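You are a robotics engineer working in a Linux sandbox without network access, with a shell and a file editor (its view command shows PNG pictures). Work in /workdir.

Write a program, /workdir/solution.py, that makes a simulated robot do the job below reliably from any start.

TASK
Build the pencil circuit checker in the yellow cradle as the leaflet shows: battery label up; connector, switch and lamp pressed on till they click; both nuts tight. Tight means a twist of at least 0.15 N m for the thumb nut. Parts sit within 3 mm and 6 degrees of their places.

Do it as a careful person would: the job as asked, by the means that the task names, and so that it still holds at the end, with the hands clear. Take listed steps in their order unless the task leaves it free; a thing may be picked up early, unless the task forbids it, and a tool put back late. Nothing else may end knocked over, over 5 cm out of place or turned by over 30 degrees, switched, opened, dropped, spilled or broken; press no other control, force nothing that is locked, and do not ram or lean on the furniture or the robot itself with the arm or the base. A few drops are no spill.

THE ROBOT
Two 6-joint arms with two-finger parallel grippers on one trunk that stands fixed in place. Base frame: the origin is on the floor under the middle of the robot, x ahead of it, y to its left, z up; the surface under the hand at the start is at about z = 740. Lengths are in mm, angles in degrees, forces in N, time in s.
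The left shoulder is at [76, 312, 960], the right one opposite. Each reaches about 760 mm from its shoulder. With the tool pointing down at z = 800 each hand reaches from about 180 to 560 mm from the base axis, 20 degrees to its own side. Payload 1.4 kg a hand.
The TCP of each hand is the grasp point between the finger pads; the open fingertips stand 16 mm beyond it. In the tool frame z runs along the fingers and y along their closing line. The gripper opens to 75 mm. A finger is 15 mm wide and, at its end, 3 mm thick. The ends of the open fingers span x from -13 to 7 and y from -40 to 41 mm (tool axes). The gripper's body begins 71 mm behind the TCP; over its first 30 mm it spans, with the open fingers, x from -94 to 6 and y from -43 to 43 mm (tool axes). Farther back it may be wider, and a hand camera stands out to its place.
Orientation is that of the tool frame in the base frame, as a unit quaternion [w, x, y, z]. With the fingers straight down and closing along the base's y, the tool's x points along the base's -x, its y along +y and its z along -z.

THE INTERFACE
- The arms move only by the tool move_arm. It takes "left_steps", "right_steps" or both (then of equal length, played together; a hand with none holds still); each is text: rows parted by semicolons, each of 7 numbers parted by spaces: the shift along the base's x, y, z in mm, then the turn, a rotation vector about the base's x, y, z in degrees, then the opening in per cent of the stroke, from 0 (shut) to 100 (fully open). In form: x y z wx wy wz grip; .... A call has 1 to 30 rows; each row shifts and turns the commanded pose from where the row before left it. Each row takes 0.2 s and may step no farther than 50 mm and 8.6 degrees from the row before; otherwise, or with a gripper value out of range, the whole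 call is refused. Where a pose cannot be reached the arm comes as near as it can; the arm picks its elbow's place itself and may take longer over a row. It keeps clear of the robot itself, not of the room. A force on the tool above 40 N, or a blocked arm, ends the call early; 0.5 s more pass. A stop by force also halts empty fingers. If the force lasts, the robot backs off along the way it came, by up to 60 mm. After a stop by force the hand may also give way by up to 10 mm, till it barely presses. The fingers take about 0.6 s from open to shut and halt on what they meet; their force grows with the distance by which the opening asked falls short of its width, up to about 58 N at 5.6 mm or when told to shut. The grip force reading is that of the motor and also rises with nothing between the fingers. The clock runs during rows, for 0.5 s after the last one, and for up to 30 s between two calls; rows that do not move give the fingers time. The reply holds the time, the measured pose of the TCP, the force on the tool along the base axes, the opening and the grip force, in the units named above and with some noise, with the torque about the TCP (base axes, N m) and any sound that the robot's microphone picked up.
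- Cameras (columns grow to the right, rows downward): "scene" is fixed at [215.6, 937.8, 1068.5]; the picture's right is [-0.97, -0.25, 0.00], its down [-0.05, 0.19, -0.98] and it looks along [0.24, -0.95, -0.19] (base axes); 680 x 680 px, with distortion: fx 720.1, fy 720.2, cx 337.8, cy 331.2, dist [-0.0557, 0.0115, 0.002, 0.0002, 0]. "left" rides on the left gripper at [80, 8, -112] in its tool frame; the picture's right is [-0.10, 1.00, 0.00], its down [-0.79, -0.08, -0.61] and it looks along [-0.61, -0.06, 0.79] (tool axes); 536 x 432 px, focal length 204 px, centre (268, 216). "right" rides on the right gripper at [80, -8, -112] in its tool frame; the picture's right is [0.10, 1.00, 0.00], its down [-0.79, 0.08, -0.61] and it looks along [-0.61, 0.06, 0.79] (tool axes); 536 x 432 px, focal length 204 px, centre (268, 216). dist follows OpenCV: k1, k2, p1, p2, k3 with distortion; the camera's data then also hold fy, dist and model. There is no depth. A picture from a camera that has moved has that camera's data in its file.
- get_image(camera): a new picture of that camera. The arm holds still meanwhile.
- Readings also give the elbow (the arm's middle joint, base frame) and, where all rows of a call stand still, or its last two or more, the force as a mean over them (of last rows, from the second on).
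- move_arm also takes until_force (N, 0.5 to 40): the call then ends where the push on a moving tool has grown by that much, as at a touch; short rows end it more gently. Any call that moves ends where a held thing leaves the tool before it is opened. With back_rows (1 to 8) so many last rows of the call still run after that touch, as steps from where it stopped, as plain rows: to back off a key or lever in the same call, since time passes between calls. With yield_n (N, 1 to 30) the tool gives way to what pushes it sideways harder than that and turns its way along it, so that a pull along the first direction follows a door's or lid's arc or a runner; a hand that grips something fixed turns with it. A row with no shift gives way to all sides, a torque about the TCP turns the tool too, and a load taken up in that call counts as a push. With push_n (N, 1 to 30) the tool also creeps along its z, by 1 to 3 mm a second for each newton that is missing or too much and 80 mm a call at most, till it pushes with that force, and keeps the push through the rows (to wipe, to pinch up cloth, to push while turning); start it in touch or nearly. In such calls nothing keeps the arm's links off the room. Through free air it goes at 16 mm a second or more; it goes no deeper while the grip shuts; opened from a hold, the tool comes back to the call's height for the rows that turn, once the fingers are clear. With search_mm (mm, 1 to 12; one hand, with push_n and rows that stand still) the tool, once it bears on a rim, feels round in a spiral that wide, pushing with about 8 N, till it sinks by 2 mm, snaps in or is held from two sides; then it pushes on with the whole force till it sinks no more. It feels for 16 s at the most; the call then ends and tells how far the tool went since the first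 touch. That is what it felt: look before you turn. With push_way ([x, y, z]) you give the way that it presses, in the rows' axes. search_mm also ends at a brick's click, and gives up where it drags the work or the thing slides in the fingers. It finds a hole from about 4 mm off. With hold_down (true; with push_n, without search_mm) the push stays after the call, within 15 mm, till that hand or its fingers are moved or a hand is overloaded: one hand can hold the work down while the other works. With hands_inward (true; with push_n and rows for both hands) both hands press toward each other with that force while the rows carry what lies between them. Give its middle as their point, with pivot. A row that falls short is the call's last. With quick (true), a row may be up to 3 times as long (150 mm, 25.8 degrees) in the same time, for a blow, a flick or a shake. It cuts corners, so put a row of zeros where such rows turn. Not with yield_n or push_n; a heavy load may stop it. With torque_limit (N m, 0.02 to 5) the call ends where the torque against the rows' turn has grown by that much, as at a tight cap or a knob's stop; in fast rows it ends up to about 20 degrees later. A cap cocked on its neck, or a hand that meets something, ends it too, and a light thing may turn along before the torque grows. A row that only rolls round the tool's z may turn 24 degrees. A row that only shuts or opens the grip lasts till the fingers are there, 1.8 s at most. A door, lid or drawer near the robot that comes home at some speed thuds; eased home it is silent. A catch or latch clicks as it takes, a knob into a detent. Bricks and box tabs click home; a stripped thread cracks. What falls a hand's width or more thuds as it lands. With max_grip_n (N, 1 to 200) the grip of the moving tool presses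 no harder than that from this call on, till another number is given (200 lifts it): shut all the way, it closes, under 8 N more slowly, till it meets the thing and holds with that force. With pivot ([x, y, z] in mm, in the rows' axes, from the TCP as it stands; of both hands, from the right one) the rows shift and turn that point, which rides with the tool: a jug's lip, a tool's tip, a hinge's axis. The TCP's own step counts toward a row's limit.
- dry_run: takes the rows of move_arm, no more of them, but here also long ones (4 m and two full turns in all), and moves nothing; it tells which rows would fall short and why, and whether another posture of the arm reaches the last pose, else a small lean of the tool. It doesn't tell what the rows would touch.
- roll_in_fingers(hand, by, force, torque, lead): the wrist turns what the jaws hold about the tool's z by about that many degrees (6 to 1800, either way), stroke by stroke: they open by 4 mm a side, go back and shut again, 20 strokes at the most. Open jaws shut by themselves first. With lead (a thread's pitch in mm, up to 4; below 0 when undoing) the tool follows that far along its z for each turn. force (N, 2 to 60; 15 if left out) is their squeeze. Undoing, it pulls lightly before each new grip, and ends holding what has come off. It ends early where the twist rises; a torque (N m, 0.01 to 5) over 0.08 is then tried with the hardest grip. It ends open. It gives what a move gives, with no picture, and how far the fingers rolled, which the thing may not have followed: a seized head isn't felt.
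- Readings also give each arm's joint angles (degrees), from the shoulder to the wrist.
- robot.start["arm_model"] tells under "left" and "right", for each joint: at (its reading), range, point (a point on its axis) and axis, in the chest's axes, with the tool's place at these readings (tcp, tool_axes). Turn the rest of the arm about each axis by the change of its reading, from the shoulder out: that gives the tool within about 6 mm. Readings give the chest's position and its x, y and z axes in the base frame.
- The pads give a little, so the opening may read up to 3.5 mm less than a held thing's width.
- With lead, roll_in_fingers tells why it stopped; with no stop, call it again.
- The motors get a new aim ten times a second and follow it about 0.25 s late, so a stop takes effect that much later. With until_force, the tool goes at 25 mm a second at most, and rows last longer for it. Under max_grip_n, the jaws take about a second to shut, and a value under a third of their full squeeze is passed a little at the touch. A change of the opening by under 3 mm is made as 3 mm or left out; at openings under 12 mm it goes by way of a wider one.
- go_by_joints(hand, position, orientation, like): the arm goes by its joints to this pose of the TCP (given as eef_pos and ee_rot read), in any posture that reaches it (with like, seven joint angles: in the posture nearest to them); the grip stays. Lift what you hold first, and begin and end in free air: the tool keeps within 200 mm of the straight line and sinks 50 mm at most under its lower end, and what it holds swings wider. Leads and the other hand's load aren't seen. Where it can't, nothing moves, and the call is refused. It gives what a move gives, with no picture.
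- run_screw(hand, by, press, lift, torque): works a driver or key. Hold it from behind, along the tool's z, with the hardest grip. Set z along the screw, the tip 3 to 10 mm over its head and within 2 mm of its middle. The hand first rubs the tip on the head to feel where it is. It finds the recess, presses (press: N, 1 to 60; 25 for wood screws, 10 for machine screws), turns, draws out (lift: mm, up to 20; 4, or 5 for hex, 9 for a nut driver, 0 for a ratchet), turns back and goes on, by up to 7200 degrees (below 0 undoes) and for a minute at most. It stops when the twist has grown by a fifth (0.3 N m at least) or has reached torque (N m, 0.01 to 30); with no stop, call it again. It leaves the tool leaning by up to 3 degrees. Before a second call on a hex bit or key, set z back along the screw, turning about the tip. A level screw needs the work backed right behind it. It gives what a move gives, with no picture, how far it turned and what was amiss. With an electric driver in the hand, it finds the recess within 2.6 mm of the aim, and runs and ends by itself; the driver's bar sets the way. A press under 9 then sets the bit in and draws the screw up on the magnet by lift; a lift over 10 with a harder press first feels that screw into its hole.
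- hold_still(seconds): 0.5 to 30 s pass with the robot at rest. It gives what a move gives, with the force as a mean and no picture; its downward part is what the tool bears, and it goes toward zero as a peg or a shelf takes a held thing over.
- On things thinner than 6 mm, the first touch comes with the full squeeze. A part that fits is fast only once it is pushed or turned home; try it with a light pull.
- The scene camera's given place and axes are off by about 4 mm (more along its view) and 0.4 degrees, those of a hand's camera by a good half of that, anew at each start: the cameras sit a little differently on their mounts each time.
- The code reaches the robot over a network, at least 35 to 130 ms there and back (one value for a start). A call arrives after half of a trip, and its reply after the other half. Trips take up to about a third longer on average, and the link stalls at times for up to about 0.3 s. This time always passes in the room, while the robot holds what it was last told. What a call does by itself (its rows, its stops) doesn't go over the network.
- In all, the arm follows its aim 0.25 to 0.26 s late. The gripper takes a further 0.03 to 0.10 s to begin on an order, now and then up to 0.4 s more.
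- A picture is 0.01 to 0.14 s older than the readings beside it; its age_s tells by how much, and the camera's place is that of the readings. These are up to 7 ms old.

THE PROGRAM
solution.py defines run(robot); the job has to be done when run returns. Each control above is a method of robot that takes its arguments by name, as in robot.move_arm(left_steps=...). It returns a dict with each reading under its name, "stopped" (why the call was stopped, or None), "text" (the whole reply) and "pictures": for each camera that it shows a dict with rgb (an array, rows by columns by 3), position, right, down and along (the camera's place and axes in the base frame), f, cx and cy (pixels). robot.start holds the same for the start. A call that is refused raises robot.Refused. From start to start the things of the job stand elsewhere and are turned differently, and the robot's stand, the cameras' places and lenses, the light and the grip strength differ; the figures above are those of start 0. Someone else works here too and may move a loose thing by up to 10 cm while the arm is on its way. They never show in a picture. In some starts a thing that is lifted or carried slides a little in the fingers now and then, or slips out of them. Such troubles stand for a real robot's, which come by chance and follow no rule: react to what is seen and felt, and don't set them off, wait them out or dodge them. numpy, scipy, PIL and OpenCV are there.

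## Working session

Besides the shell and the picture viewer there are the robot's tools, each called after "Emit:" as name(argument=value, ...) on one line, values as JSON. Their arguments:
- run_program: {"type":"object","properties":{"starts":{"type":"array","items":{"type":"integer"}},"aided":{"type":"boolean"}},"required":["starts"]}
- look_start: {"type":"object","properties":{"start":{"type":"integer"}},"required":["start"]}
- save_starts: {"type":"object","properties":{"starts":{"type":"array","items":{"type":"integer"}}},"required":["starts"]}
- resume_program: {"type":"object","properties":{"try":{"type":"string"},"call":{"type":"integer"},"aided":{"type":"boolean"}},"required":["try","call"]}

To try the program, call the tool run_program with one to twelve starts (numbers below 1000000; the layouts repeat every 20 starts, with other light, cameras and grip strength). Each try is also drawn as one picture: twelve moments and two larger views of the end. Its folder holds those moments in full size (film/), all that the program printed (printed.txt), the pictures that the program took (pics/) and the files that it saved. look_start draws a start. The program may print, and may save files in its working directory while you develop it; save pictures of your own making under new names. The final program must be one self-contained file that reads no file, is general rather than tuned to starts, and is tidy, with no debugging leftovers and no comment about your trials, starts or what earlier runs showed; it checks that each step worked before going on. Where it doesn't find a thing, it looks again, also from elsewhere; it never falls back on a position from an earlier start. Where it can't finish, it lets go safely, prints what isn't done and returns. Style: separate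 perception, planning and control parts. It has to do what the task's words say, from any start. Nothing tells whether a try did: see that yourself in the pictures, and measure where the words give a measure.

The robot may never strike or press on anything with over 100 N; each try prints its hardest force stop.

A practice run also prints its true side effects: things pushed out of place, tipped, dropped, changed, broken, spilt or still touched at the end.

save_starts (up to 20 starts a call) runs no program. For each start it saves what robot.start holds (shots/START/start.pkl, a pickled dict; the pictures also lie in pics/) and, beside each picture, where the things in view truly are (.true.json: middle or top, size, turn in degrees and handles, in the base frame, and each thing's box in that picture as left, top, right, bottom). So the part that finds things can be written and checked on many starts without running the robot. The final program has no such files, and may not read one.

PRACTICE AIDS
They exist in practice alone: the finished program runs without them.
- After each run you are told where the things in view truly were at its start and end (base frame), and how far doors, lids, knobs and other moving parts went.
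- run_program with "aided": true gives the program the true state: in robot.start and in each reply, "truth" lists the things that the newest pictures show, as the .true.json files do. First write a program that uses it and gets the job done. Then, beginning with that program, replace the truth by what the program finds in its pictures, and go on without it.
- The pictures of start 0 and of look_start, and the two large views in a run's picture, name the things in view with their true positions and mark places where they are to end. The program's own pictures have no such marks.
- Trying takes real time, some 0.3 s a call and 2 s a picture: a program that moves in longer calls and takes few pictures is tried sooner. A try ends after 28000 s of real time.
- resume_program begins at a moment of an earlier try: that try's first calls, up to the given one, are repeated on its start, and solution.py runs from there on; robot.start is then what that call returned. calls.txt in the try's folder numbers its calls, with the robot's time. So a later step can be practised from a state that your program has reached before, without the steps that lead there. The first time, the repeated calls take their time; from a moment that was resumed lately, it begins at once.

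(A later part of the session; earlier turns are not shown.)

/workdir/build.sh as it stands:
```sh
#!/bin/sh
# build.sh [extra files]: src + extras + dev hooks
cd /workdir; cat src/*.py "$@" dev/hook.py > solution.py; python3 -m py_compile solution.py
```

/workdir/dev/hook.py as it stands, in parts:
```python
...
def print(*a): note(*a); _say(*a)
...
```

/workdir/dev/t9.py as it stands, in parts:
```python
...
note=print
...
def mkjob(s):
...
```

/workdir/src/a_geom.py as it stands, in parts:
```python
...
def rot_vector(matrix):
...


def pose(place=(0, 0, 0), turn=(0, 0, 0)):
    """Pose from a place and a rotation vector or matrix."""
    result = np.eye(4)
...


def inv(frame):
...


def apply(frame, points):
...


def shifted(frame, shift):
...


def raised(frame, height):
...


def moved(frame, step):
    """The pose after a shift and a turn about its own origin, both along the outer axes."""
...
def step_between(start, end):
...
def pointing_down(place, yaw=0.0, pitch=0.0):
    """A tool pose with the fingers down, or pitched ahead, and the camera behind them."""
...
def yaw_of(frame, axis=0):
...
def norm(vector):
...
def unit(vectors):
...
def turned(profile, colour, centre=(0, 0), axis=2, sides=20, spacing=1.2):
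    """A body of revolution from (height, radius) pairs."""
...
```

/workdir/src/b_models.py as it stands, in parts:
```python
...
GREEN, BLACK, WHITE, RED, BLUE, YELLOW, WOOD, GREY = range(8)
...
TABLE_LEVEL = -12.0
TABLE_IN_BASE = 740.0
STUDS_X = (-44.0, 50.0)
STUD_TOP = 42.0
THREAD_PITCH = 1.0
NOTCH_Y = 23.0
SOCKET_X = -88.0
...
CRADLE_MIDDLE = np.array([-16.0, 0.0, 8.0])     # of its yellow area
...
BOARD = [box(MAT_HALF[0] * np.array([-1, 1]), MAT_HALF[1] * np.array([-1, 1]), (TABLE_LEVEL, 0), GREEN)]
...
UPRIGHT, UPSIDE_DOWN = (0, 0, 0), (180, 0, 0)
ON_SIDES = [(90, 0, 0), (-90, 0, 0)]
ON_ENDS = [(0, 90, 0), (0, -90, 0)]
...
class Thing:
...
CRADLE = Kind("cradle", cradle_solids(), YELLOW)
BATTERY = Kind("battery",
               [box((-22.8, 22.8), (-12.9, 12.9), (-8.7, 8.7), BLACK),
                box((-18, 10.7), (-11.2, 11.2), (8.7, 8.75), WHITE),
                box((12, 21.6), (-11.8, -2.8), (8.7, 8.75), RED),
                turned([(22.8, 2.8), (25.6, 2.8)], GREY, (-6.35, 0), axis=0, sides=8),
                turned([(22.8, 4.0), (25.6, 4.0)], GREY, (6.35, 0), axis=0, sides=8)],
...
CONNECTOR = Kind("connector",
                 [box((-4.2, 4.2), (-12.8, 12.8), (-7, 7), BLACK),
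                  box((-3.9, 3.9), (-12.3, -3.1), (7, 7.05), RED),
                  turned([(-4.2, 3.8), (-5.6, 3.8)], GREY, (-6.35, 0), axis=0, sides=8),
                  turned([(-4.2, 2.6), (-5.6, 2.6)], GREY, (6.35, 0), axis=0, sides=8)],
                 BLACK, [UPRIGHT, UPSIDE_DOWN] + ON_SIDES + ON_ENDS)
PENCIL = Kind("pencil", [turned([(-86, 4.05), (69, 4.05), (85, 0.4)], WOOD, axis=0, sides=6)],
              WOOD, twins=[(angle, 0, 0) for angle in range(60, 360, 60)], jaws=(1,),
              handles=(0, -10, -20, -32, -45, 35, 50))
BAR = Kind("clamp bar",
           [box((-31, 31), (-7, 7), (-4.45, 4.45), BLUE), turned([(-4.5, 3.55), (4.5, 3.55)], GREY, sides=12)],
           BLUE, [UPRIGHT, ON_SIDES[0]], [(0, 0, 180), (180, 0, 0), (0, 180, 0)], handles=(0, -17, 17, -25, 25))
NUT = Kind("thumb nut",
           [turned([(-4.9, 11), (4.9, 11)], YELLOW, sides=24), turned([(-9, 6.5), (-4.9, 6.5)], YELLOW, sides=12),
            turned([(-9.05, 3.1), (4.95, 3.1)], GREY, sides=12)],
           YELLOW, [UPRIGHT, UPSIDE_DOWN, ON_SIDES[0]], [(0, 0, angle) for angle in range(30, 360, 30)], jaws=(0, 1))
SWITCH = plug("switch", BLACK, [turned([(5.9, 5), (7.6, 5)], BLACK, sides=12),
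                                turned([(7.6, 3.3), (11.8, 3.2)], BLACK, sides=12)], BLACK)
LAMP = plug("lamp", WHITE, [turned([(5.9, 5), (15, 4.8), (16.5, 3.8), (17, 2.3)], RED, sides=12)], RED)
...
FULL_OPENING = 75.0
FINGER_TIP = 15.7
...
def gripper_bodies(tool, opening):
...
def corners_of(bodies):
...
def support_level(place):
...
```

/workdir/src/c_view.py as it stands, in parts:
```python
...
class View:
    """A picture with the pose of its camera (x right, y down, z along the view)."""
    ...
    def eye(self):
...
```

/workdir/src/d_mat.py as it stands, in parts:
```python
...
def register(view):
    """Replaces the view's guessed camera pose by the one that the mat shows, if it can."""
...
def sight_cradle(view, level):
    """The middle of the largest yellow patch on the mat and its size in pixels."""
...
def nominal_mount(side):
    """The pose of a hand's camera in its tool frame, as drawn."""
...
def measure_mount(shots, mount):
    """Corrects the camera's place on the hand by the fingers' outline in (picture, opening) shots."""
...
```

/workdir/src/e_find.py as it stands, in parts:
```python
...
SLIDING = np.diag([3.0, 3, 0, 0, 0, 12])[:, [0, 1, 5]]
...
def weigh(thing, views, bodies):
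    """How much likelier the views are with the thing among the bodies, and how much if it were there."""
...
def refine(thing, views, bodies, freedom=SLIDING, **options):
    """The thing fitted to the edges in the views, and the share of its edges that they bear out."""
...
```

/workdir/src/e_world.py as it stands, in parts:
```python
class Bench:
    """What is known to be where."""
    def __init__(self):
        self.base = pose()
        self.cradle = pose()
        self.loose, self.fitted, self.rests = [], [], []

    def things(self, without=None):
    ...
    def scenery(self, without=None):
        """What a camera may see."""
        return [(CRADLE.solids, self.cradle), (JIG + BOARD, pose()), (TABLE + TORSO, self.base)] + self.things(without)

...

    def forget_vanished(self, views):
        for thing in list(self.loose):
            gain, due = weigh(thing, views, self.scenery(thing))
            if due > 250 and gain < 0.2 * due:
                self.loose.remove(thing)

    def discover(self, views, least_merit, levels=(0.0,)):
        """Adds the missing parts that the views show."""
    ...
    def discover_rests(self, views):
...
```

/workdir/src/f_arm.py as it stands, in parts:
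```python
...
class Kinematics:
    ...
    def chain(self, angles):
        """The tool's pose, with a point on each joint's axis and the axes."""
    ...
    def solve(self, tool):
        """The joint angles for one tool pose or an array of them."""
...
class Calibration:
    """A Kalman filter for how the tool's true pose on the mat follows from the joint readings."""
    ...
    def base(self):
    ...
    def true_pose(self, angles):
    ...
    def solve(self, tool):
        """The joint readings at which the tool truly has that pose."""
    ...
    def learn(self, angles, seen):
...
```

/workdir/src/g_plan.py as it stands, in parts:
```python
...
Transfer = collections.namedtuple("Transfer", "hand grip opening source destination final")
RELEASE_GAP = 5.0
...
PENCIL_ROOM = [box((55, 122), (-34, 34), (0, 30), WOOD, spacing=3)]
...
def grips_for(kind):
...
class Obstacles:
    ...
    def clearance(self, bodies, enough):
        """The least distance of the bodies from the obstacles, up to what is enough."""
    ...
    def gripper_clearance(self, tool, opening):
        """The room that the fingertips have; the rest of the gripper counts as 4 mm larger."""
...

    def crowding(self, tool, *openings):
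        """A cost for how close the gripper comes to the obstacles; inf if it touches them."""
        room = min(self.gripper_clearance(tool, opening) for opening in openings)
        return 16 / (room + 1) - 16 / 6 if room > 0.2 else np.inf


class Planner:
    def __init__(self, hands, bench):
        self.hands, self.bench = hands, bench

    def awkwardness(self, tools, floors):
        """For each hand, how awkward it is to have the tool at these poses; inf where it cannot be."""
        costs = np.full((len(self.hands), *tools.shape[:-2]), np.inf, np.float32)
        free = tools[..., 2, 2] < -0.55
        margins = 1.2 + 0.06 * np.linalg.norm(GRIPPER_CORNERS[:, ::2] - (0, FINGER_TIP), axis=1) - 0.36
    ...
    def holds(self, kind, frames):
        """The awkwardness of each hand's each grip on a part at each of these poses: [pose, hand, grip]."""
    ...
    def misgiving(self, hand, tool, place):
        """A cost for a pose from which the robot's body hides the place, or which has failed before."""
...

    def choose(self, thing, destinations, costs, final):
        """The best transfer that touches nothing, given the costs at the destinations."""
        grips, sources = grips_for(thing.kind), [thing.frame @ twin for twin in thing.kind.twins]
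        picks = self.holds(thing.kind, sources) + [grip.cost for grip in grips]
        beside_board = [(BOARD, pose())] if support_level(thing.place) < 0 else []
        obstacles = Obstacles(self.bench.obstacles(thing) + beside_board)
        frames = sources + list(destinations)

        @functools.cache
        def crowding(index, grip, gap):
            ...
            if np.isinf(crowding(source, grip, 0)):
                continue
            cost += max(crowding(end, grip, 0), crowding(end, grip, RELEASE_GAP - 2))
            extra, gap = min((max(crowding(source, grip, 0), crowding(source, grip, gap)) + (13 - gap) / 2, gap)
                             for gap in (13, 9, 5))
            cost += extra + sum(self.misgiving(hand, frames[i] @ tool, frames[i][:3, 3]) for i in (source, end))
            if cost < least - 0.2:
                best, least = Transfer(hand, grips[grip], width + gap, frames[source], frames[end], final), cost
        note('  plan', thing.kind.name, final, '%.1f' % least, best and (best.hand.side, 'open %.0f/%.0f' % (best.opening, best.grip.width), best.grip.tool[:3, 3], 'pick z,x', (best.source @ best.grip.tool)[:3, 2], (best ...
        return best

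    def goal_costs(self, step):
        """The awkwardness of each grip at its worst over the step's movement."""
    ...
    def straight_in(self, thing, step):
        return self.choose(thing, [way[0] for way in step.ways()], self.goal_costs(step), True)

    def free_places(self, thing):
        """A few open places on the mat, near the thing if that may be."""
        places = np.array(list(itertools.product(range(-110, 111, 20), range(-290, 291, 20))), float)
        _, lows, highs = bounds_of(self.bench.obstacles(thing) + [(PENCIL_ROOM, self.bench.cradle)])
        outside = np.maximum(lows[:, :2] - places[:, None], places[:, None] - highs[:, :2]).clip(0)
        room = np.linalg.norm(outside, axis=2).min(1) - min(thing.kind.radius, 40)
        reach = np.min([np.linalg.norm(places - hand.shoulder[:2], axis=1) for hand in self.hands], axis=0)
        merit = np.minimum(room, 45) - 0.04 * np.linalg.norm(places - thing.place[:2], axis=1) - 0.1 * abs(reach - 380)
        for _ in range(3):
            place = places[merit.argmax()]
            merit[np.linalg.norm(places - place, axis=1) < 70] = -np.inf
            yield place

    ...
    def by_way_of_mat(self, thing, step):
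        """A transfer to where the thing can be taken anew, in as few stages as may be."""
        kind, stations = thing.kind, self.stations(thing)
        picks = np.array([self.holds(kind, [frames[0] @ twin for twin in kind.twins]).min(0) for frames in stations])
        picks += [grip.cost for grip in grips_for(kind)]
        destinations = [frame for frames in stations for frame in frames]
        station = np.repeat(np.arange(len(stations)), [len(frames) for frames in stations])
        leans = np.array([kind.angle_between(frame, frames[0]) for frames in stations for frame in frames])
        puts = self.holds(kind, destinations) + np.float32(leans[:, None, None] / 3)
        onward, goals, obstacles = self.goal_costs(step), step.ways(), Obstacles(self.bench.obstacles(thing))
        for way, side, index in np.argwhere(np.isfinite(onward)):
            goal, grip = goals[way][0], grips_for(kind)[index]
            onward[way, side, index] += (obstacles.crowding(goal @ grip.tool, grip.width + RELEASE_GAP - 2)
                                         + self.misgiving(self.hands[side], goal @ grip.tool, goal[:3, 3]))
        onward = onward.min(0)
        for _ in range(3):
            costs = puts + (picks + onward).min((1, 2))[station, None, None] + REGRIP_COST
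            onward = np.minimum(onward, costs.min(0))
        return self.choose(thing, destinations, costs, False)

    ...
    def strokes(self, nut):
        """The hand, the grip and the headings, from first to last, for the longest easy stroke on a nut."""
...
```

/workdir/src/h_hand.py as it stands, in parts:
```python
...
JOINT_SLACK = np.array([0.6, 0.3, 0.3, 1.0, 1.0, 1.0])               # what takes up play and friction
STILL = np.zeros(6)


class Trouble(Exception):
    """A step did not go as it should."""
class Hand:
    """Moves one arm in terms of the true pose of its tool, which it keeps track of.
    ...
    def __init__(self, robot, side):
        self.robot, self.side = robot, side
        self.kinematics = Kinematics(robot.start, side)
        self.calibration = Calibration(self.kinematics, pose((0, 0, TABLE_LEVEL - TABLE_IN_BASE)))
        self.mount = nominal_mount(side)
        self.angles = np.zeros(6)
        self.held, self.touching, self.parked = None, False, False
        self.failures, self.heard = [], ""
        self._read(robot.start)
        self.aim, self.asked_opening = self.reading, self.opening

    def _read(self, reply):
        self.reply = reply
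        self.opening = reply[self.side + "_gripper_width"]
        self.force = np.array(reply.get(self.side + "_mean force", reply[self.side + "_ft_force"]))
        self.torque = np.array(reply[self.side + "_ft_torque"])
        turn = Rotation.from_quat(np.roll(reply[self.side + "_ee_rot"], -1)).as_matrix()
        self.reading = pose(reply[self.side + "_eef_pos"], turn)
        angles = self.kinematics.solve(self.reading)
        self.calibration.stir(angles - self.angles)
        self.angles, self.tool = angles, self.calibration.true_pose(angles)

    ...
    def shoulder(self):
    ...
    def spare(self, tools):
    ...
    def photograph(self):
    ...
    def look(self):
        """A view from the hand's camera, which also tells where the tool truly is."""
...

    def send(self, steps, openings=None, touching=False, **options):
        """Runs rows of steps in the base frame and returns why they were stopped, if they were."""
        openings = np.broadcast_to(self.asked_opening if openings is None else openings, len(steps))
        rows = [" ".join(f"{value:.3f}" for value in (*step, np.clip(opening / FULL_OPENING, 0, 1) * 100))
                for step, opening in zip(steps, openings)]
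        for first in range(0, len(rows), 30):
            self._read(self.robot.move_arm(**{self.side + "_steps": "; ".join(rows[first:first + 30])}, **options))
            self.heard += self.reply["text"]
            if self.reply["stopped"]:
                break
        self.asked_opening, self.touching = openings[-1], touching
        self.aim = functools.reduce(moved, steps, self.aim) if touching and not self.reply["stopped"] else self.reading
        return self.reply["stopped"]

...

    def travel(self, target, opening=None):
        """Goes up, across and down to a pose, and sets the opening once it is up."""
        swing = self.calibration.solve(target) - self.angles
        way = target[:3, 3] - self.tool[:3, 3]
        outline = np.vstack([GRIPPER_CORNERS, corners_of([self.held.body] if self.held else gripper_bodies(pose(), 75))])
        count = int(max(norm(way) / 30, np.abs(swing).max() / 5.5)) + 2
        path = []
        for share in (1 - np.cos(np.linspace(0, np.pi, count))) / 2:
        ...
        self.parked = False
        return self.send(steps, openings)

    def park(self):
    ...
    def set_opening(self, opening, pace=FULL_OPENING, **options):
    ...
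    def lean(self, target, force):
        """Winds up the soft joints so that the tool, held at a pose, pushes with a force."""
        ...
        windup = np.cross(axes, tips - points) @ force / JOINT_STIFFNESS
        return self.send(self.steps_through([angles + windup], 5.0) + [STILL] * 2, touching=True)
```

```bash
cd /workdir && python3 - <<'E'
import re
def sub(f,a,b):
    s=open(f).read(); assert s.count(a)==1,(f,a,s.count(a)); open(f,'w').write(s.replace(a,b))
f='src/h_hand.py'
s=open(f).read()
a=s.index('    def send('); b=s.index('    def travel(')
s=s[:a]+'''    def send(self, steps, openings=None, touching=False, heed=1.0, **options):
        """Runs rows of steps in the base frame and tells whether a torque limit ended them.

        heed: the share of what a free arm ends off its aim that is taken to last, not to be chance.
        """
        steps = np.diff(np.round(np.cumsum([STILL, *steps], axis=0) / ROW_GRAIN), axis=0) * ROW_GRAIN
        openings = np.clip(np.broadcast_to(self.asked_opening if openings is None else openings, len(steps)),
                           0, FULL_OPENING)
        rows = [" ".join(f"{value:.2f}" for value in (*step, 100 * opening / FULL_OPENING))
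                for step, opening in zip(steps, openings)]
        for first in range(0, len(rows), 30):
            self._read(self.robot.move_arm(**{self.side + "_steps": "; ".join(rows[first:first + 30])}, **options))
            stopped = self.reply["stopped"] or next((key for key in self.reply if "out of reach" in key), None)
            if stopped:
                break
        aim = self.reading if stopped else functools.reduce(moved, steps, self.aim)
        self.aim = aim if touching else moved(aim, heed * step_between(aim, self.reading))
        self.asked_opening, self.touching = openings[-1], touching
        if stopped and not ("torque_limit" in options and "torque" in stopped):
            raise Trouble(stopped)
        return bool(stopped)

    def steps_through(self, postures, pace, turn=8.4):
        """The rows that lead through sets of joint angles."""
        readings = [self.aim] + [self.kinematics.chain(angles)[0] for angles in postures]
        steps = []
        for before, after in zip(readings, readings[1:]):
            step = step_between(before, after)
            count = int(max(norm(step[:3]) / pace, norm(step[3:]) / turn)) + 1
            steps += [step / count] * count
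        return steps

    def move(self, *tools, pace=8.0, turn=8.4, **options):
        return self.send(self.steps_through(map(self.calibration.solve, tools), pace, turn) + [STILL], **options)

    def approach(self, target, heed=1.0):
        """Comes down to a pose near by, each joint from the same side as ever, so that it lands alike."""
        angles = self.calibration.solve(target)
        above = self.calibration.solve(raised(target, 6)) - angles
        back = np.where(above < -0.02, -1, 1) * np.maximum(np.abs(above), JOINT_SLACK)
        self.send(self.steps_through([angles + share * back for share in (1, 1, 0.6, 0.25, 0, 0)], 12.0), heed=heed)

'''+s[b:]
s=s.replace("STILL = np.zeros(6)\n","ROW_GRAIN = np.repeat([0.1, 0.01], 3)                                # the robot rounds its rows to this\nSTILL = np.zeros(6)\n")
s=s.replace('self.failures, self.heard = [], ""','self.failures = []')
s=s.replace("        return self.send(steps, openings)\n","        self.send(steps, openings)\n")
s=s.replace("        return self.send(self.steps_through([angles + windup], 5.0) + [STILL] * 2, touching=True)\n","        self.send(self.steps_through([angles + windup], 5.0) + [STILL] * 2, touching=True)\n")
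s=s.replace('''        self.torque = np.array(reply[self.side + "_ft_torque"])
''','''        self.torque = np.array(reply[self.side + "_ft_torque"])
        self.clicked = any(sound in str(reply.get("heard")) for sound in ("snap", "click"))
''')
open(f,'w').write(s)

f='src/e_world.py'
s=open(f).read()
s=s.replace("self.cradle = pose()","self.cradle = Thing(CRADLE, pose())").replace("(CRADLE.solids, self.cradle)","self.cradle.body")
s=s.replace("self.loose, self.fitted, self.rests = [], [], []","self.loose, self.fitted, self.rests = [], [], []\n        self.last_seen = {}")
s=s.replace("""                self.loose.remove(thing)
""","""                self.forget(thing)
""").replace("    def forget_vanished(","""    def forget(self, thing):
        self.loose.remove(thing)
        self.last_seen[thing.kind] = thing.place

    def forget_vanished(""")
open(f,'w').write(s)

f='src/g_plan.py'
sub(f,"(PENCIL_ROOM, self.bench.cradle)","(PENCIL_ROOM, self.bench.cradle.frame)")
s=open(f).read()
a=s.index('    def crowding(self'); b=s.index('class Planner')
s=s[:a]+'''    def crowding(self, frames, grip, gap):
        """A cost for how close a grip comes to the obstacles at these poses, and when opened at the first."""
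        room = self.gripper_clearance(frames[0] @ grip.tool, grip.width + gap)
        for frame in frames:
            if room > 0.2:
                room = min(room, self.gripper_clearance(frame @ grip.tool, grip.width))
        return 16 / (room + 1) - 16 / 6 if room > 0.2 else np.inf


'''+s[b:]
a=s.index('    def choose(self'); b=s.index("        note('  plan'")
s=s[:a]+'''    def choose(self, thing, ways, costs, final):
        """The best transfer that touches nothing, given the costs of the ways of putting the thing down."""
        grips, sources = grips_for(thing.kind), [thing.frame @ twin for twin in thing.kind.twins]
        picks = self.holds(thing.kind, sources) + [grip.cost for grip in grips]
        beside_board = [(BOARD, pose())] if support_level(thing.place) < 0 else []
        obstacles = Obstacles(self.bench.obstacles(thing) + beside_board)

        @functools.cache
        def taking(source, grip):
            return min((obstacles.crowding([sources[source]], grips[grip], gap) + (13 - gap) / 2, gap)
                       for gap in (13, 9, 5))

        @functools.cache
        def putting(way, grip):
            return obstacles.crowding(ways[way], grips[grip], RELEASE_GAP - 2)

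        options = [(picks[source, side, grip] + costs[way, side, grip], source, way, side, grip)
                   for source, side, grip in np.argwhere(np.isfinite(picks + costs.min(0)))
                   for way in np.argsort(costs[:, side, grip])[:12]]
        best, least = None, np.inf
        for cost, source, way, side, index in sorted(options):
            if cost >= least - 0.2:
                break
            hand, grip, ends = self.hands[side], grips[index], (sources[source], ways[way][0])
            extra, gap = taking(source, index)
            if cost + extra < least:
                cost += putting(way, index) + sum(self.misgiving(hand, end @ grip.tool, end[:3, 3]) for end in ends)
            if cost + extra < least - 0.2:
                best, least = Transfer(hand, grip, grip.width + gap, *ends, final), cost + extra
'''+s[b:]
s=s.replace("self.choose(thing, [way[0] for way in step.ways()], self.goal_costs(step), True)","self.choose(thing, step.ways(), self.goal_costs(step), True)")
s=s.replace("obstacles.crowding(goal @ grip.tool, grip.width + RELEASE_GAP - 2)","obstacles.crowding(goals[way], grip, RELEASE_GAP - 2)")
s=s.replace("return self.choose(thing, destinations, costs, False)","return self.choose(thing, [[frame] for frame in destinations], costs, False)")
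open(f,'w').write(s)
sub('src/b_models.py',"""                  turned([(-4.2, 2.6), (-5.6, 2.6)], GREY, (6.35, 0), axis=0, sides=8)],
                 BLACK, [UPRIGHT, UPSIDE_DOWN] + ON_SIDES + ON_ENDS)""","""                  turned([(-4.2, 2.6), (-5.6, 2.6)], GREY, (6.35, 0), axis=0, sides=8)],
                 BLACK, [UPRIGHT, UPSIDE_DOWN] + ON_SIDES + ON_ENDS, handles=(0, 1.5, 3))""")
sub('src/b_models.py',"THREAD_PITCH = 1.0","THREAD_PITCH = 1.25")
E
cat > src/i_job.py <<'E'

# ======================================================================================
# Control: the job
# ======================================================================================

TIGHT = 0.25            # N m
NUT_OPENING = 33.0
RUNNING_GRIP = 12.0     # N; a nut that has come home slips in so light a grip


class Step:
    """A part's place on its seat, which is the cradle or a part in it, and its way there.

    entry: how far above its place the part is free of the cradle.
    rest: where, from its place, it gets to without a push or a turn.
    """

    def __init__(self, name, kind, seat, place, yaw, entry, rest=(0, 0, 0)):
        self.name, self.kind, self.seat, self.entry, self.rest = name, kind, seat, entry, np.array(rest, float)
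        self.place = pose(place, (0, 0, yaw))

    @property
    def goal(self):
        return self.seat.frame @ self.place

    def ways(self):
        """For each way round in which the part may go in, poses that it passes, last one first."""
        start = shifted(self.goal, self.rest)
        if self.kind is NUT:
            return [[start @ pose(turn=(0, 0, yaw))] for yaw in range(0, 90, 15)]
        return [[self.goal, start]]


def leaflet(cradle, battery):
    near, far = STUDS_X
    return [Step("battery", BATTERY, cradle, (-2.5, 0, 13.7), 0, 9),
            Step("connector", CONNECTOR, battery, (29.8, 0, 0), 0, 16, (3.4, 0, 0)),
            Step("right pencil", PENCIL, cradle, (30.8, -NOTCH_Y, 19), 0, 6.5),
            Step("left pencil", PENCIL, cradle, (30.8, NOTCH_Y, 19), 0, 6.5),
            Step("far clamp bar", BAR, cradle, (far, 0, 27), 90, 19.5),
            Step("near clamp bar", BAR, cradle, (near, 0, 27), 90, 19.5),
            Step("far thumb nut", NUT, cradle, (far, 0, 40.3), 0, 10.7, (0, 0, 7)),
            Step("near thumb nut", NUT, cradle, (near, 0, 40.3), 0, 10.7, (0, 0, 7)),
            Step("switch", SWITCH, cradle, (SOCKET_X, 15, 20.3), 90, 8, (0, 0, 7)),
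            Step("lamp", LAMP, cradle, (SOCKET_X, -15, 20.3), 90, 8, (0, 0, 7))]


class Job:
    def __init__(self, robot):
        self.robot = robot
        self.hands = [Hand(robot, side) for side in ("left", "right")]
        self.bench = Bench()
        self.planner = Planner(self.hands, self.bench)
        self.battery = Thing(BATTERY, pose((-2.5, 0, 13.7)))
        self.steps = leaflet(self.bench.cradle, self.battery)

    def make_way_for(self, hand):
        for other in self.hands:
            if other is not hand:
                other.park()

    def look_at(self, place, distance, swing=0, hands=None):
        """A list of one view of the place, or of none if no hand can get one."""
        vantage = self.planner.vantage(np.array(place, float), distance, swing, hands)
        if vantage is None:
            return []
        hand, tool = vantage
        self.make_way_for(hand)
        hand.travel(tool, FULL_OPENING)
        return [hand.look()]

    def get_bearings(self, hand, middle):
        """Ties a hand's readings to the mat, given roughly where the cradle is in the base frame."""
        self.make_way_for(hand)
        for back, height in ((50, 105), (80, 130), (20, 90)):
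            hand.calibration = Calibration(hand.kinematics, pose(CRADLE_MIDDLE - middle))
            hand.tool = hand.calibration.true_pose(hand.angles)
            self.bench.base = hand.calibration.base
            ahead = max(CRADLE_MIDDLE[0] - back, self.bench.base[0, 3] + 290)
            hand.travel(pointing_down((ahead, 0, height), -hand.shoulder[1] / 15, 5), FULL_OPENING)
            shots = [(hand.photograph(), hand.opening)]
            hand.set_opening(30)
            shots.append((hand.photograph(), hand.opening))
            hand.mount = measure_mount(shots, nominal_mount(hand.side))
            view = View(shots[0][0], hand.tool @ hand.mount)
            register(view)
            view.screens = gripper_bodies(view.camera @ inv(hand.mount), FULL_OPENING)
            shifts = [(x, y, 0) for x in range(-100, 101, 50) for y in range(-100, 101, 50)]
            (gain, due), shift = max((weigh(Thing(CRADLE, pose(shift)), [view], [(BOARD, pose(shift))]), shift)
                                     for shift in shifts)
            note('bearings', hand.side, view.registered, gain, due, shift, hand.mount[:3, 3])  #D
            if view.registered and gain > 0.6 * due > 0:
                tool = shifted(view.camera, -np.array(shift)) @ inv(hand.mount)
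                hand.calibration.learn(hand.angles, tool)
                hand.tool, self.bench.base = tool, hand.calibration.base
                return apply(inv(self.bench.base), CRADLE_MIDDLE) * (1, 1, 0) + middle * (0, 0, 1)
        raise Trouble("the cradle and the mat could not be made out")

    def glimpse_cradle(self):
        level = TABLE_IN_BASE - TABLE_LEVEL
        sightings = [sight_cradle(View(self.robot.start["pictures"][camera]), level) for camera in ("left", "right")]
        middle, _ = max(sightings, key=lambda sighting: sighting[1])
        if middle is None:
            middle, _ = sight_cradle(View(self.robot.start["pictures"]["scene"]), level)
        if middle is None:
            raise Trouble("no yellow cradle is in sight")
        return middle

    def sweep(self, hand, swing=0):
        """Views of the half of the board on a hand's side."""
        side = np.sign(hand.shoulder[1])
        places = [(-70, 30), (-70, 160), (-70, 280), (85, 280), (85, 160), (85, 30)]
        return [view for x, y in places for view in self.look_at((x, side * y, 0), 225, swing, [hand])]

    def survey(self):
        middle, views = self.glimpse_cradle(), []
        for hand in reversed(self.hands):
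            middle = self.get_bearings(hand, middle)
            views += self.sweep(hand)
        self.bench.discover(views, 1.05)
        self.bench.discover_rests(views)

    def search(self, kind):
        """Looks for a missing part: where it was last seen first, then all over the board."""
        def found(views):
            self.bench.forget_vanished(views)
            self.bench.discover(views, least_merit)
            return any(thing.kind is kind for thing in self.bench.loose)

        for swing, least_merit in ((30, 1.05), (-30, 0.9)):
            if kind in self.bench.last_seen:
                place = self.bench.last_seen[kind] * (1, 1, 0)
                if found(self.look_at(place, 210, swing) + self.look_at(place, 210, -swing / 2)):
                    return
            if any(found(self.sweep(hand, swing)) for hand in sorted(self.hands, key=lambda hand: hand.parked)):
                return
        raise Trouble(f"no {kind.name} is to be found")

    def recheck(self, thing, view, least_merit):
        """Brings a loose thing's pose up to date; it is trouble if it is not where it was."""
        scenery = self.bench.scenery(thing)
        seen, support = refine(thing, [view], scenery)
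        gain, due = weigh(seen, [view], scenery)
        note('   recheck', step_between(thing.frame, seen.frame)[[0, 1, 5]], '%.2f %.2f %.0f' % (support, gain / (due + 1), due))  #D
        if gain / (due + 100) + support < least_merit:
            self.bench.forget(thing)
            raise Trouble(f"the {thing.kind.name} is not where it was")
        thing.frame = seen.frame

    def pick(self, thing, transfer):
        hand, grip = transfer.hand, transfer.grip
        thing.frame = transfer.source
        self.make_way_for(hand)
        above = corners_of([thing.body])[:, 2].max() - thing.place[2] + 9
        hand.travel(raised(thing.frame @ grip.tool, above + 18), transfer.opening)
        self.recheck(thing, hand.look(), 0.9)
        hand.approach(raised(thing.frame @ grip.tool, above))
        self.recheck(thing, hand.look(), 0.75)
        for _ in range(3):
            hand.move(thing.frame @ grip.tool)
            self.recheck(thing, hand.look(), 0.6)
            miss = step_between(hand.tool, thing.frame @ grip.tool)
            note('   at grip', miss)  #D
            if norm(miss[:3]) < 1.2:
                break
        hand.touching = True
        hand.set_opening(max(grip.width - 8, 0), pace=3, max_grip_n=200)
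        view = hand.look()
        self.bench.forget(thing)
        if not -4.5 < hand.opening - grip.width < 2:
            raise Trouble(f"the fingers missed the {thing.kind.name}")
        seen, support = refine(thing, [view], self.bench.scenery())
        hand.held = Thing(thing.kind, inv(hand.tool) @ seen.frame)
        note('   gripped', step_between(inv(grip.tool), hand.held.frame), '%.2f' % support, 'moved', step_between(thing.frame, seen.frame)[[0, 1, 5]])  #D

    def watch(self, hand, seat=None):
        """The pose of the thing in a hand from a new picture, which also brings its seat up to date."""
        view = hand.look()
        thing = Thing(hand.held.kind, hand.tool @ hand.held.frame)
        axes = hand.tool[:3, :3]
        freedom = np.zeros((6, 5))
        freedom[:3, 0], freedom[:3, 1], freedom[3:, 2:] = (0, 0, 2), 0.5 * axes[:, 1], axes * (0.5, 2, 1)
        seen, support = refine(thing, [view], self.bench.scenery(), freedom)
        slide = step_between(thing.frame, seen.frame)
        note('   watch', seen.place, 'in hand', slide, '%.2f' % support)  #D
        if norm(slide[:3]) < 1.2 and norm(slide[3:]) < 2:
            seen.frame = moved(thing.frame, 0.3 * slide)
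        hand.held.frame = inv(hand.tool) @ seen.frame
        if seat:
            found, support = refine(seat, [view], self.bench.things(seat) + [seen.body], SLIDING / 10, reaches=(2, 1.5))
            seat.frame = moved(seat.frame, 0.6 * step_between(seat.frame, found.frame))
            note('   seat', found.place, '%.2f %.2f' % (yaw_of(found.frame), support))  #D
        return seen.frame

    def carry(self, hand, target, seat):
        hand.travel(target @ inv(hand.held.frame))
        self.watch(hand, seat)

    def line_up(self, hand, seat, place):
        """Brings the held thing, in free air, to a pose in the frame of its seat."""
        for attempt in range(5):
            hand.approach(seat.frame @ place @ inv(hand.held.frame), 0.5 if attempt else 0.8)
            miss = step_between(self.watch(hand, seat), seat.frame @ place)
            note('   line up', miss)  #D
            if norm(miss[:2]) < 0.45 + 0.1 * attempt and abs(miss[2]) < 1.5 and norm(miss[3:]) < 1.5:
                return

    def sink(self, hand, target, height):
        """Lowers the held thing to a pose from so far above it.  Returns None, or the height it stuck at."""
        bias = np.zeros(6)
        for level in np.linspace(height, -1, int((height + 1) / 5.5) + 2)[1:]:
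            wanted = raised(target, level)
            hand.move(moved(wanted, bias) @ inv(hand.held.frame), pace=3.0, touching=True)
            seen = self.watch(hand)
            miss = step_between(seen, wanted)
            above = apply(seen - wanted, hand.held.kind.corners)[:, 2].max()
            note('   lowered', '%.1f' % level, miss, '%.1f' % above)  #D
            if above > 3.2:
                return level + above
            bias += 0.4 * miss * (1, 1, 0, 1, 1, 1)
        return None if norm(miss[:2]) < 1.4 else 0.0

    def insert(self, hand, seat, place, entry):
        """Lowers the held thing to a pose on its seat, lifting it and trying again when it catches."""
        for offset in (0, 0, 0, 0.7, -0.7, 0, 1.3, -1.3):
            aim = shifted(place, (offset, 0, 0))
            self.line_up(hand, seat, raised(aim, entry + 2.5))
            entry = self.sink(hand, seat.frame @ aim, entry + 2.5)
            if entry is None:
                return
            note('  CAUGHT at %.1f' % entry)  #D
            hand.move(raised(seat.frame @ aim, entry + 3) @ inv(hand.held.frame), touching=True)
        raise Trouble(f"the {hand.held.kind.name} does not go in")

    def press(self, hand, goal, way, most):
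        """Pushes the held thing toward its goal, harder and harder, and tells whether it clicked."""
        target, bias, clicked = goal @ inv(hand.held.frame), np.zeros(6), False
        for force in range(3, most + 1, 3):
            hand.lean(moved(target, bias), force * way)
            if clicked:
                break
            clicked = hand.clicked
            hand.look()
            miss = step_between(hand.tool @ hand.held.frame, goal)
            note('   press', force, miss)  #D
            miss[:3] -= way * (miss[:3] @ way)
            bias += 0.6 * miss
        hand.look()
        hand.move(shifted(target, way * ((hand.tool - target)[:3, 3] @ way)), touching=True)
        self.watch(hand)
        return clicked

    def let_go(self, hand):
        hand.set_opening(hand.opening + RELEASE_GAP, pace=3)
        self.bench.last_seen[hand.held.kind] = (hand.tool @ hand.held.frame)[:3, 3]
        hand.held = None
        hand.move(raised(hand.tool, 30))

    def fit(self, step, transfer):
        hand, seat = transfer.hand, step.seat
        goal = inv(seat.frame) @ pose(step.goal[:3, 3], transfer.destination[:3, :3])
        start, entry = shifted(goal, step.rest), step.entry - step.rest[2]
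        self.carry(hand, raised(seat.frame @ start, entry + 12), seat)
        for attempt in itertools.count():
            self.insert(hand, seat, start, entry)
            if step.kind not in (CONNECTOR, SWITCH, LAMP):
                break
            if self.press(hand, seat.frame @ goal, -unit(step.rest), 33 if step.kind is CONNECTOR else 18):
                start = goal
                break
            hand.move(seat.frame @ start @ inv(hand.held.frame), raised(seat.frame @ start, entry + 3) @ inv(hand.held.frame))
            if attempt == 2:
                raise Trouble(f"the {step.kind.name} does not click home")
        thing = self.battery if step.kind is BATTERY else Thing(step.kind, None)
        thing.frame = pose((*(hand.tool @ hand.held.frame)[:2, 3], (seat.frame @ start)[2, 3]), (seat.frame @ start)[:3, :3])
        self.let_go(hand)
        view = hand.look()
        if seat is self.battery:
            seat.frame = refine(seat, [view], self.bench.scenery(seat))[0].frame
        seen, support = refine(thing, [view], self.bench.scenery())
        gain, due = weigh(seen, [view], self.bench.scenery())
        note('  FITTED', step.name, step_between(seat.frame @ start, seen.frame), '%.2f %.2f' % (support, gain / (due + 100)))  #D
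        thing.frame = seen.frame
        self.bench.fitted.append(thing)

    def straddle(self, hand, nut, grip):
        """Centres the open fingers on a nut on its stud, and measures how high it sits."""
        for _ in range(3):
            seen, support = refine(nut, [hand.look()], self.bench.scenery(nut), np.eye(6)[:, 2:3] * 2)
            nut.frame = moved(nut.frame, 0.6 * step_between(nut.frame, seen.frame))
            miss = step_between(hand.tool, pose(nut.place) @ grip)
            note('   straddle %.1f' % seen.place[2], miss, '%.2f' % support)  #D
            if norm(miss[:3]) < 2.0:
                return
            hand.move(pose(nut.place) @ grip, heed=0.5)

    def tighten(self, step):
        nut = self.bench.fitted[-1]
        nut.frame = pose((*step.goal[:2, 3], nut.place[2]))
        hand, grip, yaws = self.planner.strokes(nut)
        pace = min(24.0, 3.5 / max(norm(grip[:2, 2]), 0.01))
        note('  strokes', hand.side, grip[:3, 2], yaws[[0, -1]], pace)  #D
        yaws = np.linspace(yaws[0], yaws[-1], int(np.ptp(yaws) / pace) + 2)

        def at(yaw):
            return pose(nut.place, (0, 0, yaw)) @ grip

        self.make_way_for(hand)
        hand.travel(raised(at(yaws[0]), 18), NUT_OPENING)
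        hand.look()
        hand.move(at(yaws[0]))
        for _ in range(int(3600 / np.ptp(yaws))):
            self.straddle(hand, nut, pose(turn=(0, 0, yaws[0])) @ grip)
            hand.send([STILL] * 2, 0, touching=True, max_grip_n=RUNNING_GRIP)
            path = [raised(at(yaw), (yaw - yaws[0]) * THREAD_PITCH / 360) for yaw in yaws]
            home = hand.move(*path[1:], turn=25.5, quick=True, touching=True, torque_limit=0.1)
            reached = np.argmin([norm(rot_vector(inv(tool) @ hand.tool)) for tool in path])
            nut.frame = raised(nut.frame, (yaws[reached] - yaws[0]) * THREAD_PITCH / 360)
            hand.send([STILL], NUT_OPENING, touching=True)
            hand.move(*map(at, yaws[reached::-1]), turn=25.5, quick=True, heed=0.5)
            if home and nut.place[2] < step.goal[2, 3] + 1.5:
                break
        self.straddle(hand, nut, pose(turn=(0, 0, yaws[0])) @ grip)
        hand.send([STILL] * 2, 0, touching=True, max_grip_n=200)
        for yaw in np.arange(yaws[0], max(yaws[-1], yaws[0] - 60), -1.0):
            hand.move(at(yaw), touching=True)
            if hand.torque[2] > TIGHT or 'crack' in str(hand.reply.get('heard')):
                break
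        hand.send([STILL] * 2, NUT_OPENING)
        hand.move(raised(hand.tool, 25))

    def lay_down(self, hand, destination):
        kind, cradle = hand.held.kind, self.bench.cradle
        self.carry(hand, raised(destination, 20), None)
        self.insert(hand, Thing(CRADLE, pose()), destination, 7)
        self.let_go(hand)
        self.bench.discover(self.look_at(destination[:3, 3], 190, hands=[hand]), 1.05)

    def clear_room(self):
        """Moves the parts away that the pencils would come to lie over."""
        room = Obstacles([(PENCIL_ROOM, self.bench.cradle.frame)])
        for thing in list(self.bench.loose):
            if thing.kind is not PENCIL and room.clearance([thing.body], 1) < 1:
                transfer = self.planner.by_way_of_mat(thing, next(s for s in self.steps if s.kind is thing.kind))
                if transfer:
                    self.pick(thing, transfer)
                    self.lay_down(transfer.hand, transfer.destination)

    def advance(self, step):
        if step.kind is PENCIL:
            self.clear_room()
        if not any(thing.kind is step.kind for thing in self.bench.loose):
            self.search(step.kind)
        things = [thing for thing in self.bench.loose if thing.kind is step.kind]
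        for plan, thing in itertools.product((self.planner.straight_in, self.planner.by_way_of_mat), things):
            transfer = plan(thing, step)
            if transfer:
                self.source = transfer.source
                self.pick(thing, transfer)
                if transfer.final:
                    self.fit(step, transfer)
                else:
                    self.lay_down(transfer.hand, transfer.destination)
                return transfer.final
        raise Trouble(f"no hand can take the {step.kind.name}")

    def recover(self):
        for hand in self.hands:
            if hand.held and hand.reply[hand.side + "_grip_force"] > 15 and hand.opening > 3:
                try:
                    self.lay_down(hand, self.source)
                except Trouble as trouble:
                    print(trouble)
            if hand.held:
                self.let_go(hand)
            elif hand.touching:
                hand.set_opening(hand.opening + 8)
                hand.move(raised(hand.tool, 30))

    def persist(self, action, step):
        for _ in range(6):
            try:
                if action(step) is not False:
                    return
            except Trouble as trouble:
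                print(f"{step.name}: {trouble}")
                self.recover()
        print("GAVE UP", step.name)

    def build(self):
        self.survey()
        for step in self.steps:
            note('STEP', step.name)  #D
            self.persist(self.advance, step)
            if step.kind is NUT:
                self.persist(self.tighten, step)
        self.make_way_for(None)


def run(robot):
    Job(robot).build()
E
cat dev/t9.py
```

```text
exec(open('dev/lib.py').read())
note=print
class R: pass
def mkjob(s):
    r=R(); r.start=start(s); j=Job(r); b=board_of(s)
    for h in j.hands: h.calibration=Calibration(h.kinematics,pose(-b))
    j.bench.base=pose(-b); j.bench.loose=[Thing(k,f) for k,f in true_things(truth(s),b)]
    for t in j.bench.loose:
        if t.kind is PENCIL: t.frame=pose(t.place)
    j.bench.rests=[Thing(PENCIL_REST,pose((x,y,0))) for x in (-55,45) for y in (125,175)]+[Thing(PLUG_REST,pose((x,-250,0),(0,0,90))) for x in (-45,55)]
    if s==9: j.bench.loose.append(Thing(BAR,BAR.resting((-168.4,39),rot((0,0,91))@rot((90,0,0)),-12)))
    if s==15: j.bench.loose.append(Thing(SWITCH,SWITCH.resting((3.8,-356.6),rot((0,0,-20))@rot((90,0,0)),-12)))
    if s==3: j.bench.loose.append(Thing(SWITCH,SWITCH.resting((172,-259),rot((0,0,-50))@rot((0,90,0)),-12)))
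    return j
if __name__=='__main__':
  if len(sys.argv)>2: note=lambda *a:None
  for s in map(int,sys.argv[1:]):
    j=mkjob(s); steps=leaflet(pose()); out=[]; t0=time.time()
    def settle(t,tr):
        turn=max([l@tw[:3,:3] for l in t.kind.lies for tw in t.kind.twins],key=lambda l:np.sum(l*tr.destination[:3,:3]))
        t.frame=t.kind.resting(tr.destination[:3,3],turn,2*(t.kind in (SWITCH,LAMP) and turn[2,2]>.9))
    def show(t,tr): out.append('%s%s:%s%.0f/%.0f'%('' if tr.final else '*',t.kind.name[:3],tr.hand.side[0],*[np.degrees(np.arccos(min(1,-(f@tr.grip.tool)[2,2]))) for f in (tr.source,tr.destination)]))
    for st in steps:
        if st.kind is PENCIL:
            room=Obstacles([(PENCIL_ROOM,pose())])
            for t in j.bench.loose:
                if room.clearance([t.body],1)<1:
                    tr=j.planner.by_way_of_mat(t,next(x for x in steps if x.kind is t.kind)); show(t,tr); settle(t,tr)
        for i in range(4):
            things=[t for t in j.bench.loose if t.kind is st.kind]; tr=None
            for plan,t in itertools.product((j.planner.straight_in,j.planner.by_way_of_mat),things):
                tr=plan(t,st)
                if tr: break
            if not tr: out.append('FAIL '+st.name+str(len(things))); break
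            show(t,tr)
            if tr.final:
                j.bench.loose.remove(t); t.frame=tr.destination; j.bench.fitted.append(t)
                if st.kind is NUT: h,g,y=j.planner.strokes(t); out.append('(%s%.0f:%d..%d)'%(h.side[0],np.degrees(np.arccos(-g[2,2])),y[0],y[-1]))
                break
            settle(t,tr)
    print(s,'%.0fs'%(time.time()-t0),*out)
```

```bash
cd /workdir && sed -i 's/steps=leaflet(pose())/steps=j.steps/; s/t.frame=tr.destination; j.bench/t.frame=tr.destination; st.kind is CONNECTOR and out.append(str((tr.grip.tool@[0,0,FINGER_TIP,1])[:3].round(1))); j.bench/' dev/t9.py && export OMP_NUM_THREADS=1 && (python3 dev/t9.py 0 5 9 & python3 dev/t9.py 12 3 10; wait)
cat > dev/exp_crack.py <<'E'

_tighten=Job.tighten
def _t(self,step):
    global TIGHT
    TIGHT=1.3 if 'near' in step.name else 0.25
    return _tighten(self,step)
Job.tighten=_t
E
sed -i 's/if hand.torque\[2\] > TIGHT/if abs(hand.torque[2]) > TIGHT/' src/i_job.py; ./build.sh dev/exp_crack.py
```

```text
12 8s bat:l0/0 con:l0/0 [1.5 0.  0. ] *cla:l0/0 pen:l0/0 pen:l0/0 cla:l0/0 cla:l0/0 thu:r7/7 (l0:80..-155) thu:r0/0 (l0:70..-165) swi:r8/8 lam:r23/23
3 5s bat:l30/30 con:l38/38 [ 1.8  0.  -2.4] pen:r23/23 pen:r23/23 cla:r22/22 cla:r0/0 thu:r0/0 (r10:70..-25) thu:r0/0 (r0:145..-90) *swi:r45/45 *swi:r0/0 *swi:r30/37 swi:r0/0 lam:r0/0
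10 1s bat:l0/0 con:l0/0 [1.5 0.  0. ] pen:l0/0 pen:l0/0 cla:l0/0 cla:l0/0 thu:l0/0 (l0:90..-145) thu:l0/0 (l0:85..-155) swi:r8/8 lam:r0/0
0 3s bat:l23/23 con:l23/23 [ 1.1  0.  -2.8] pen:l23/23 pen:l23/23 cla:l38/38 cla:r30/30 thu:l30/30 (l30:20..-70) thu:l22/22 (l10:15..-80) swi:r23/22 lam:r15/15
5 1s bat:l0/0 con:l8/8 [3. 0. 0.] pen:l8/8 pen:l0/0 cla:r8/8 cla:l0/0 thu:r0/0 (l0:75..-20) thu:r0/0 (l0:70..-165) swi:r0/0 lam:r15/15
9 15s bat:l0/0 con:l8/8 [3. 0. 0.] *cla:l15/15 pen:l8/8 pen:l0/0 cla:l8/8 *cla:l15/15 *cla:l30/37 cla:l0/0 thu:l0/0 (l0:75..-20) thu:r0/0 (l0:70..-165) swi:r0/0 lam:r0/0
```

```bash
cd /workdir && export OMP_NUM_THREADS=1 && cat > /tmp/d.py <<'E'
__name__='x'; exec(open('dev/t9.py').read())
j=mkjob(5); nut=Thing(NUT,pose((50,0,47.3))); ob=Obstacles(j.bench.obstacles())
grip = pointing_down((0, 0, 0), 0, 0) @ pose((0, 0, 3 - FINGER_TIP))
for yaw in range(90,-180,-15):
    t=pose(nut.place,(0,0,yaw))@grip; print(yaw,ob.gripper_clearance(t,32),[(h.spare(t).round(),h.spare(raised(t,25)).round()) for h in j.hands])
h,g,y=j.planner.strokes(nut); print(h.side,g,y)
E
python3 /tmp/d.py | sed 's/np.float64//g'
```

```text
90 5 [((-6.0), (-6.0)), ((7.0), (5.0))]
75 5 [((9.0), (9.0)), ((4.0), (1.0))]
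60 5 [((18.0), (17.0)), ((2.0), (-2.0))]
45 5 [((16.0), (14.0)), ((0.0), (-4.0))]
30 5 [((13.0), (11.0)), ((0.0), (-3.0))]
15 5 [((10.0), (8.0)), ((2.0), (-1.0))]
0 5 [((7.0), (5.0)), ((5.0), (2.0))]
-15 5 [((5.0), (3.0)), ((8.0), (6.0))]
-30 5 [((4.0), (1.0)), ((11.0), (9.0))]
-45 5 [((4.0), (1.0)), ((14.0), (13.0))]
-60 5 [((5.0), (2.0)), ((17.0), (16.0))]
-75 5 [((7.0), (5.0)), ((8.0), (8.0))]
-90 5 [((9.0), (8.0)), ((-8.0), (-8.0))]
-105 5 [((12.0), (11.0)), ((-24.0), (-24.0))]
-120 5 [((15.0), (14.0)), ((-40.0), (-40.0))]
-135 5 [((18.0), (17.0)), ((-56.0), (-56.0))]
-150 5 [((12.0), (12.0)), ((-51.0), (-51.0))]
-165 5 [((-3.0), (-3.0)), ((-35.0), (-35.0))]
left [[-1.   0.   0.  -0. ]
 [ 0.   1.   0.   0. ]
 [-0.   0.  -1.  12.7]
 [ 0.   0.   0.   1. ]] [ 75  70  65  60  55  50  45  40  35  30  25  20  15  10   5   0  -5 -10 -15 -20]
```

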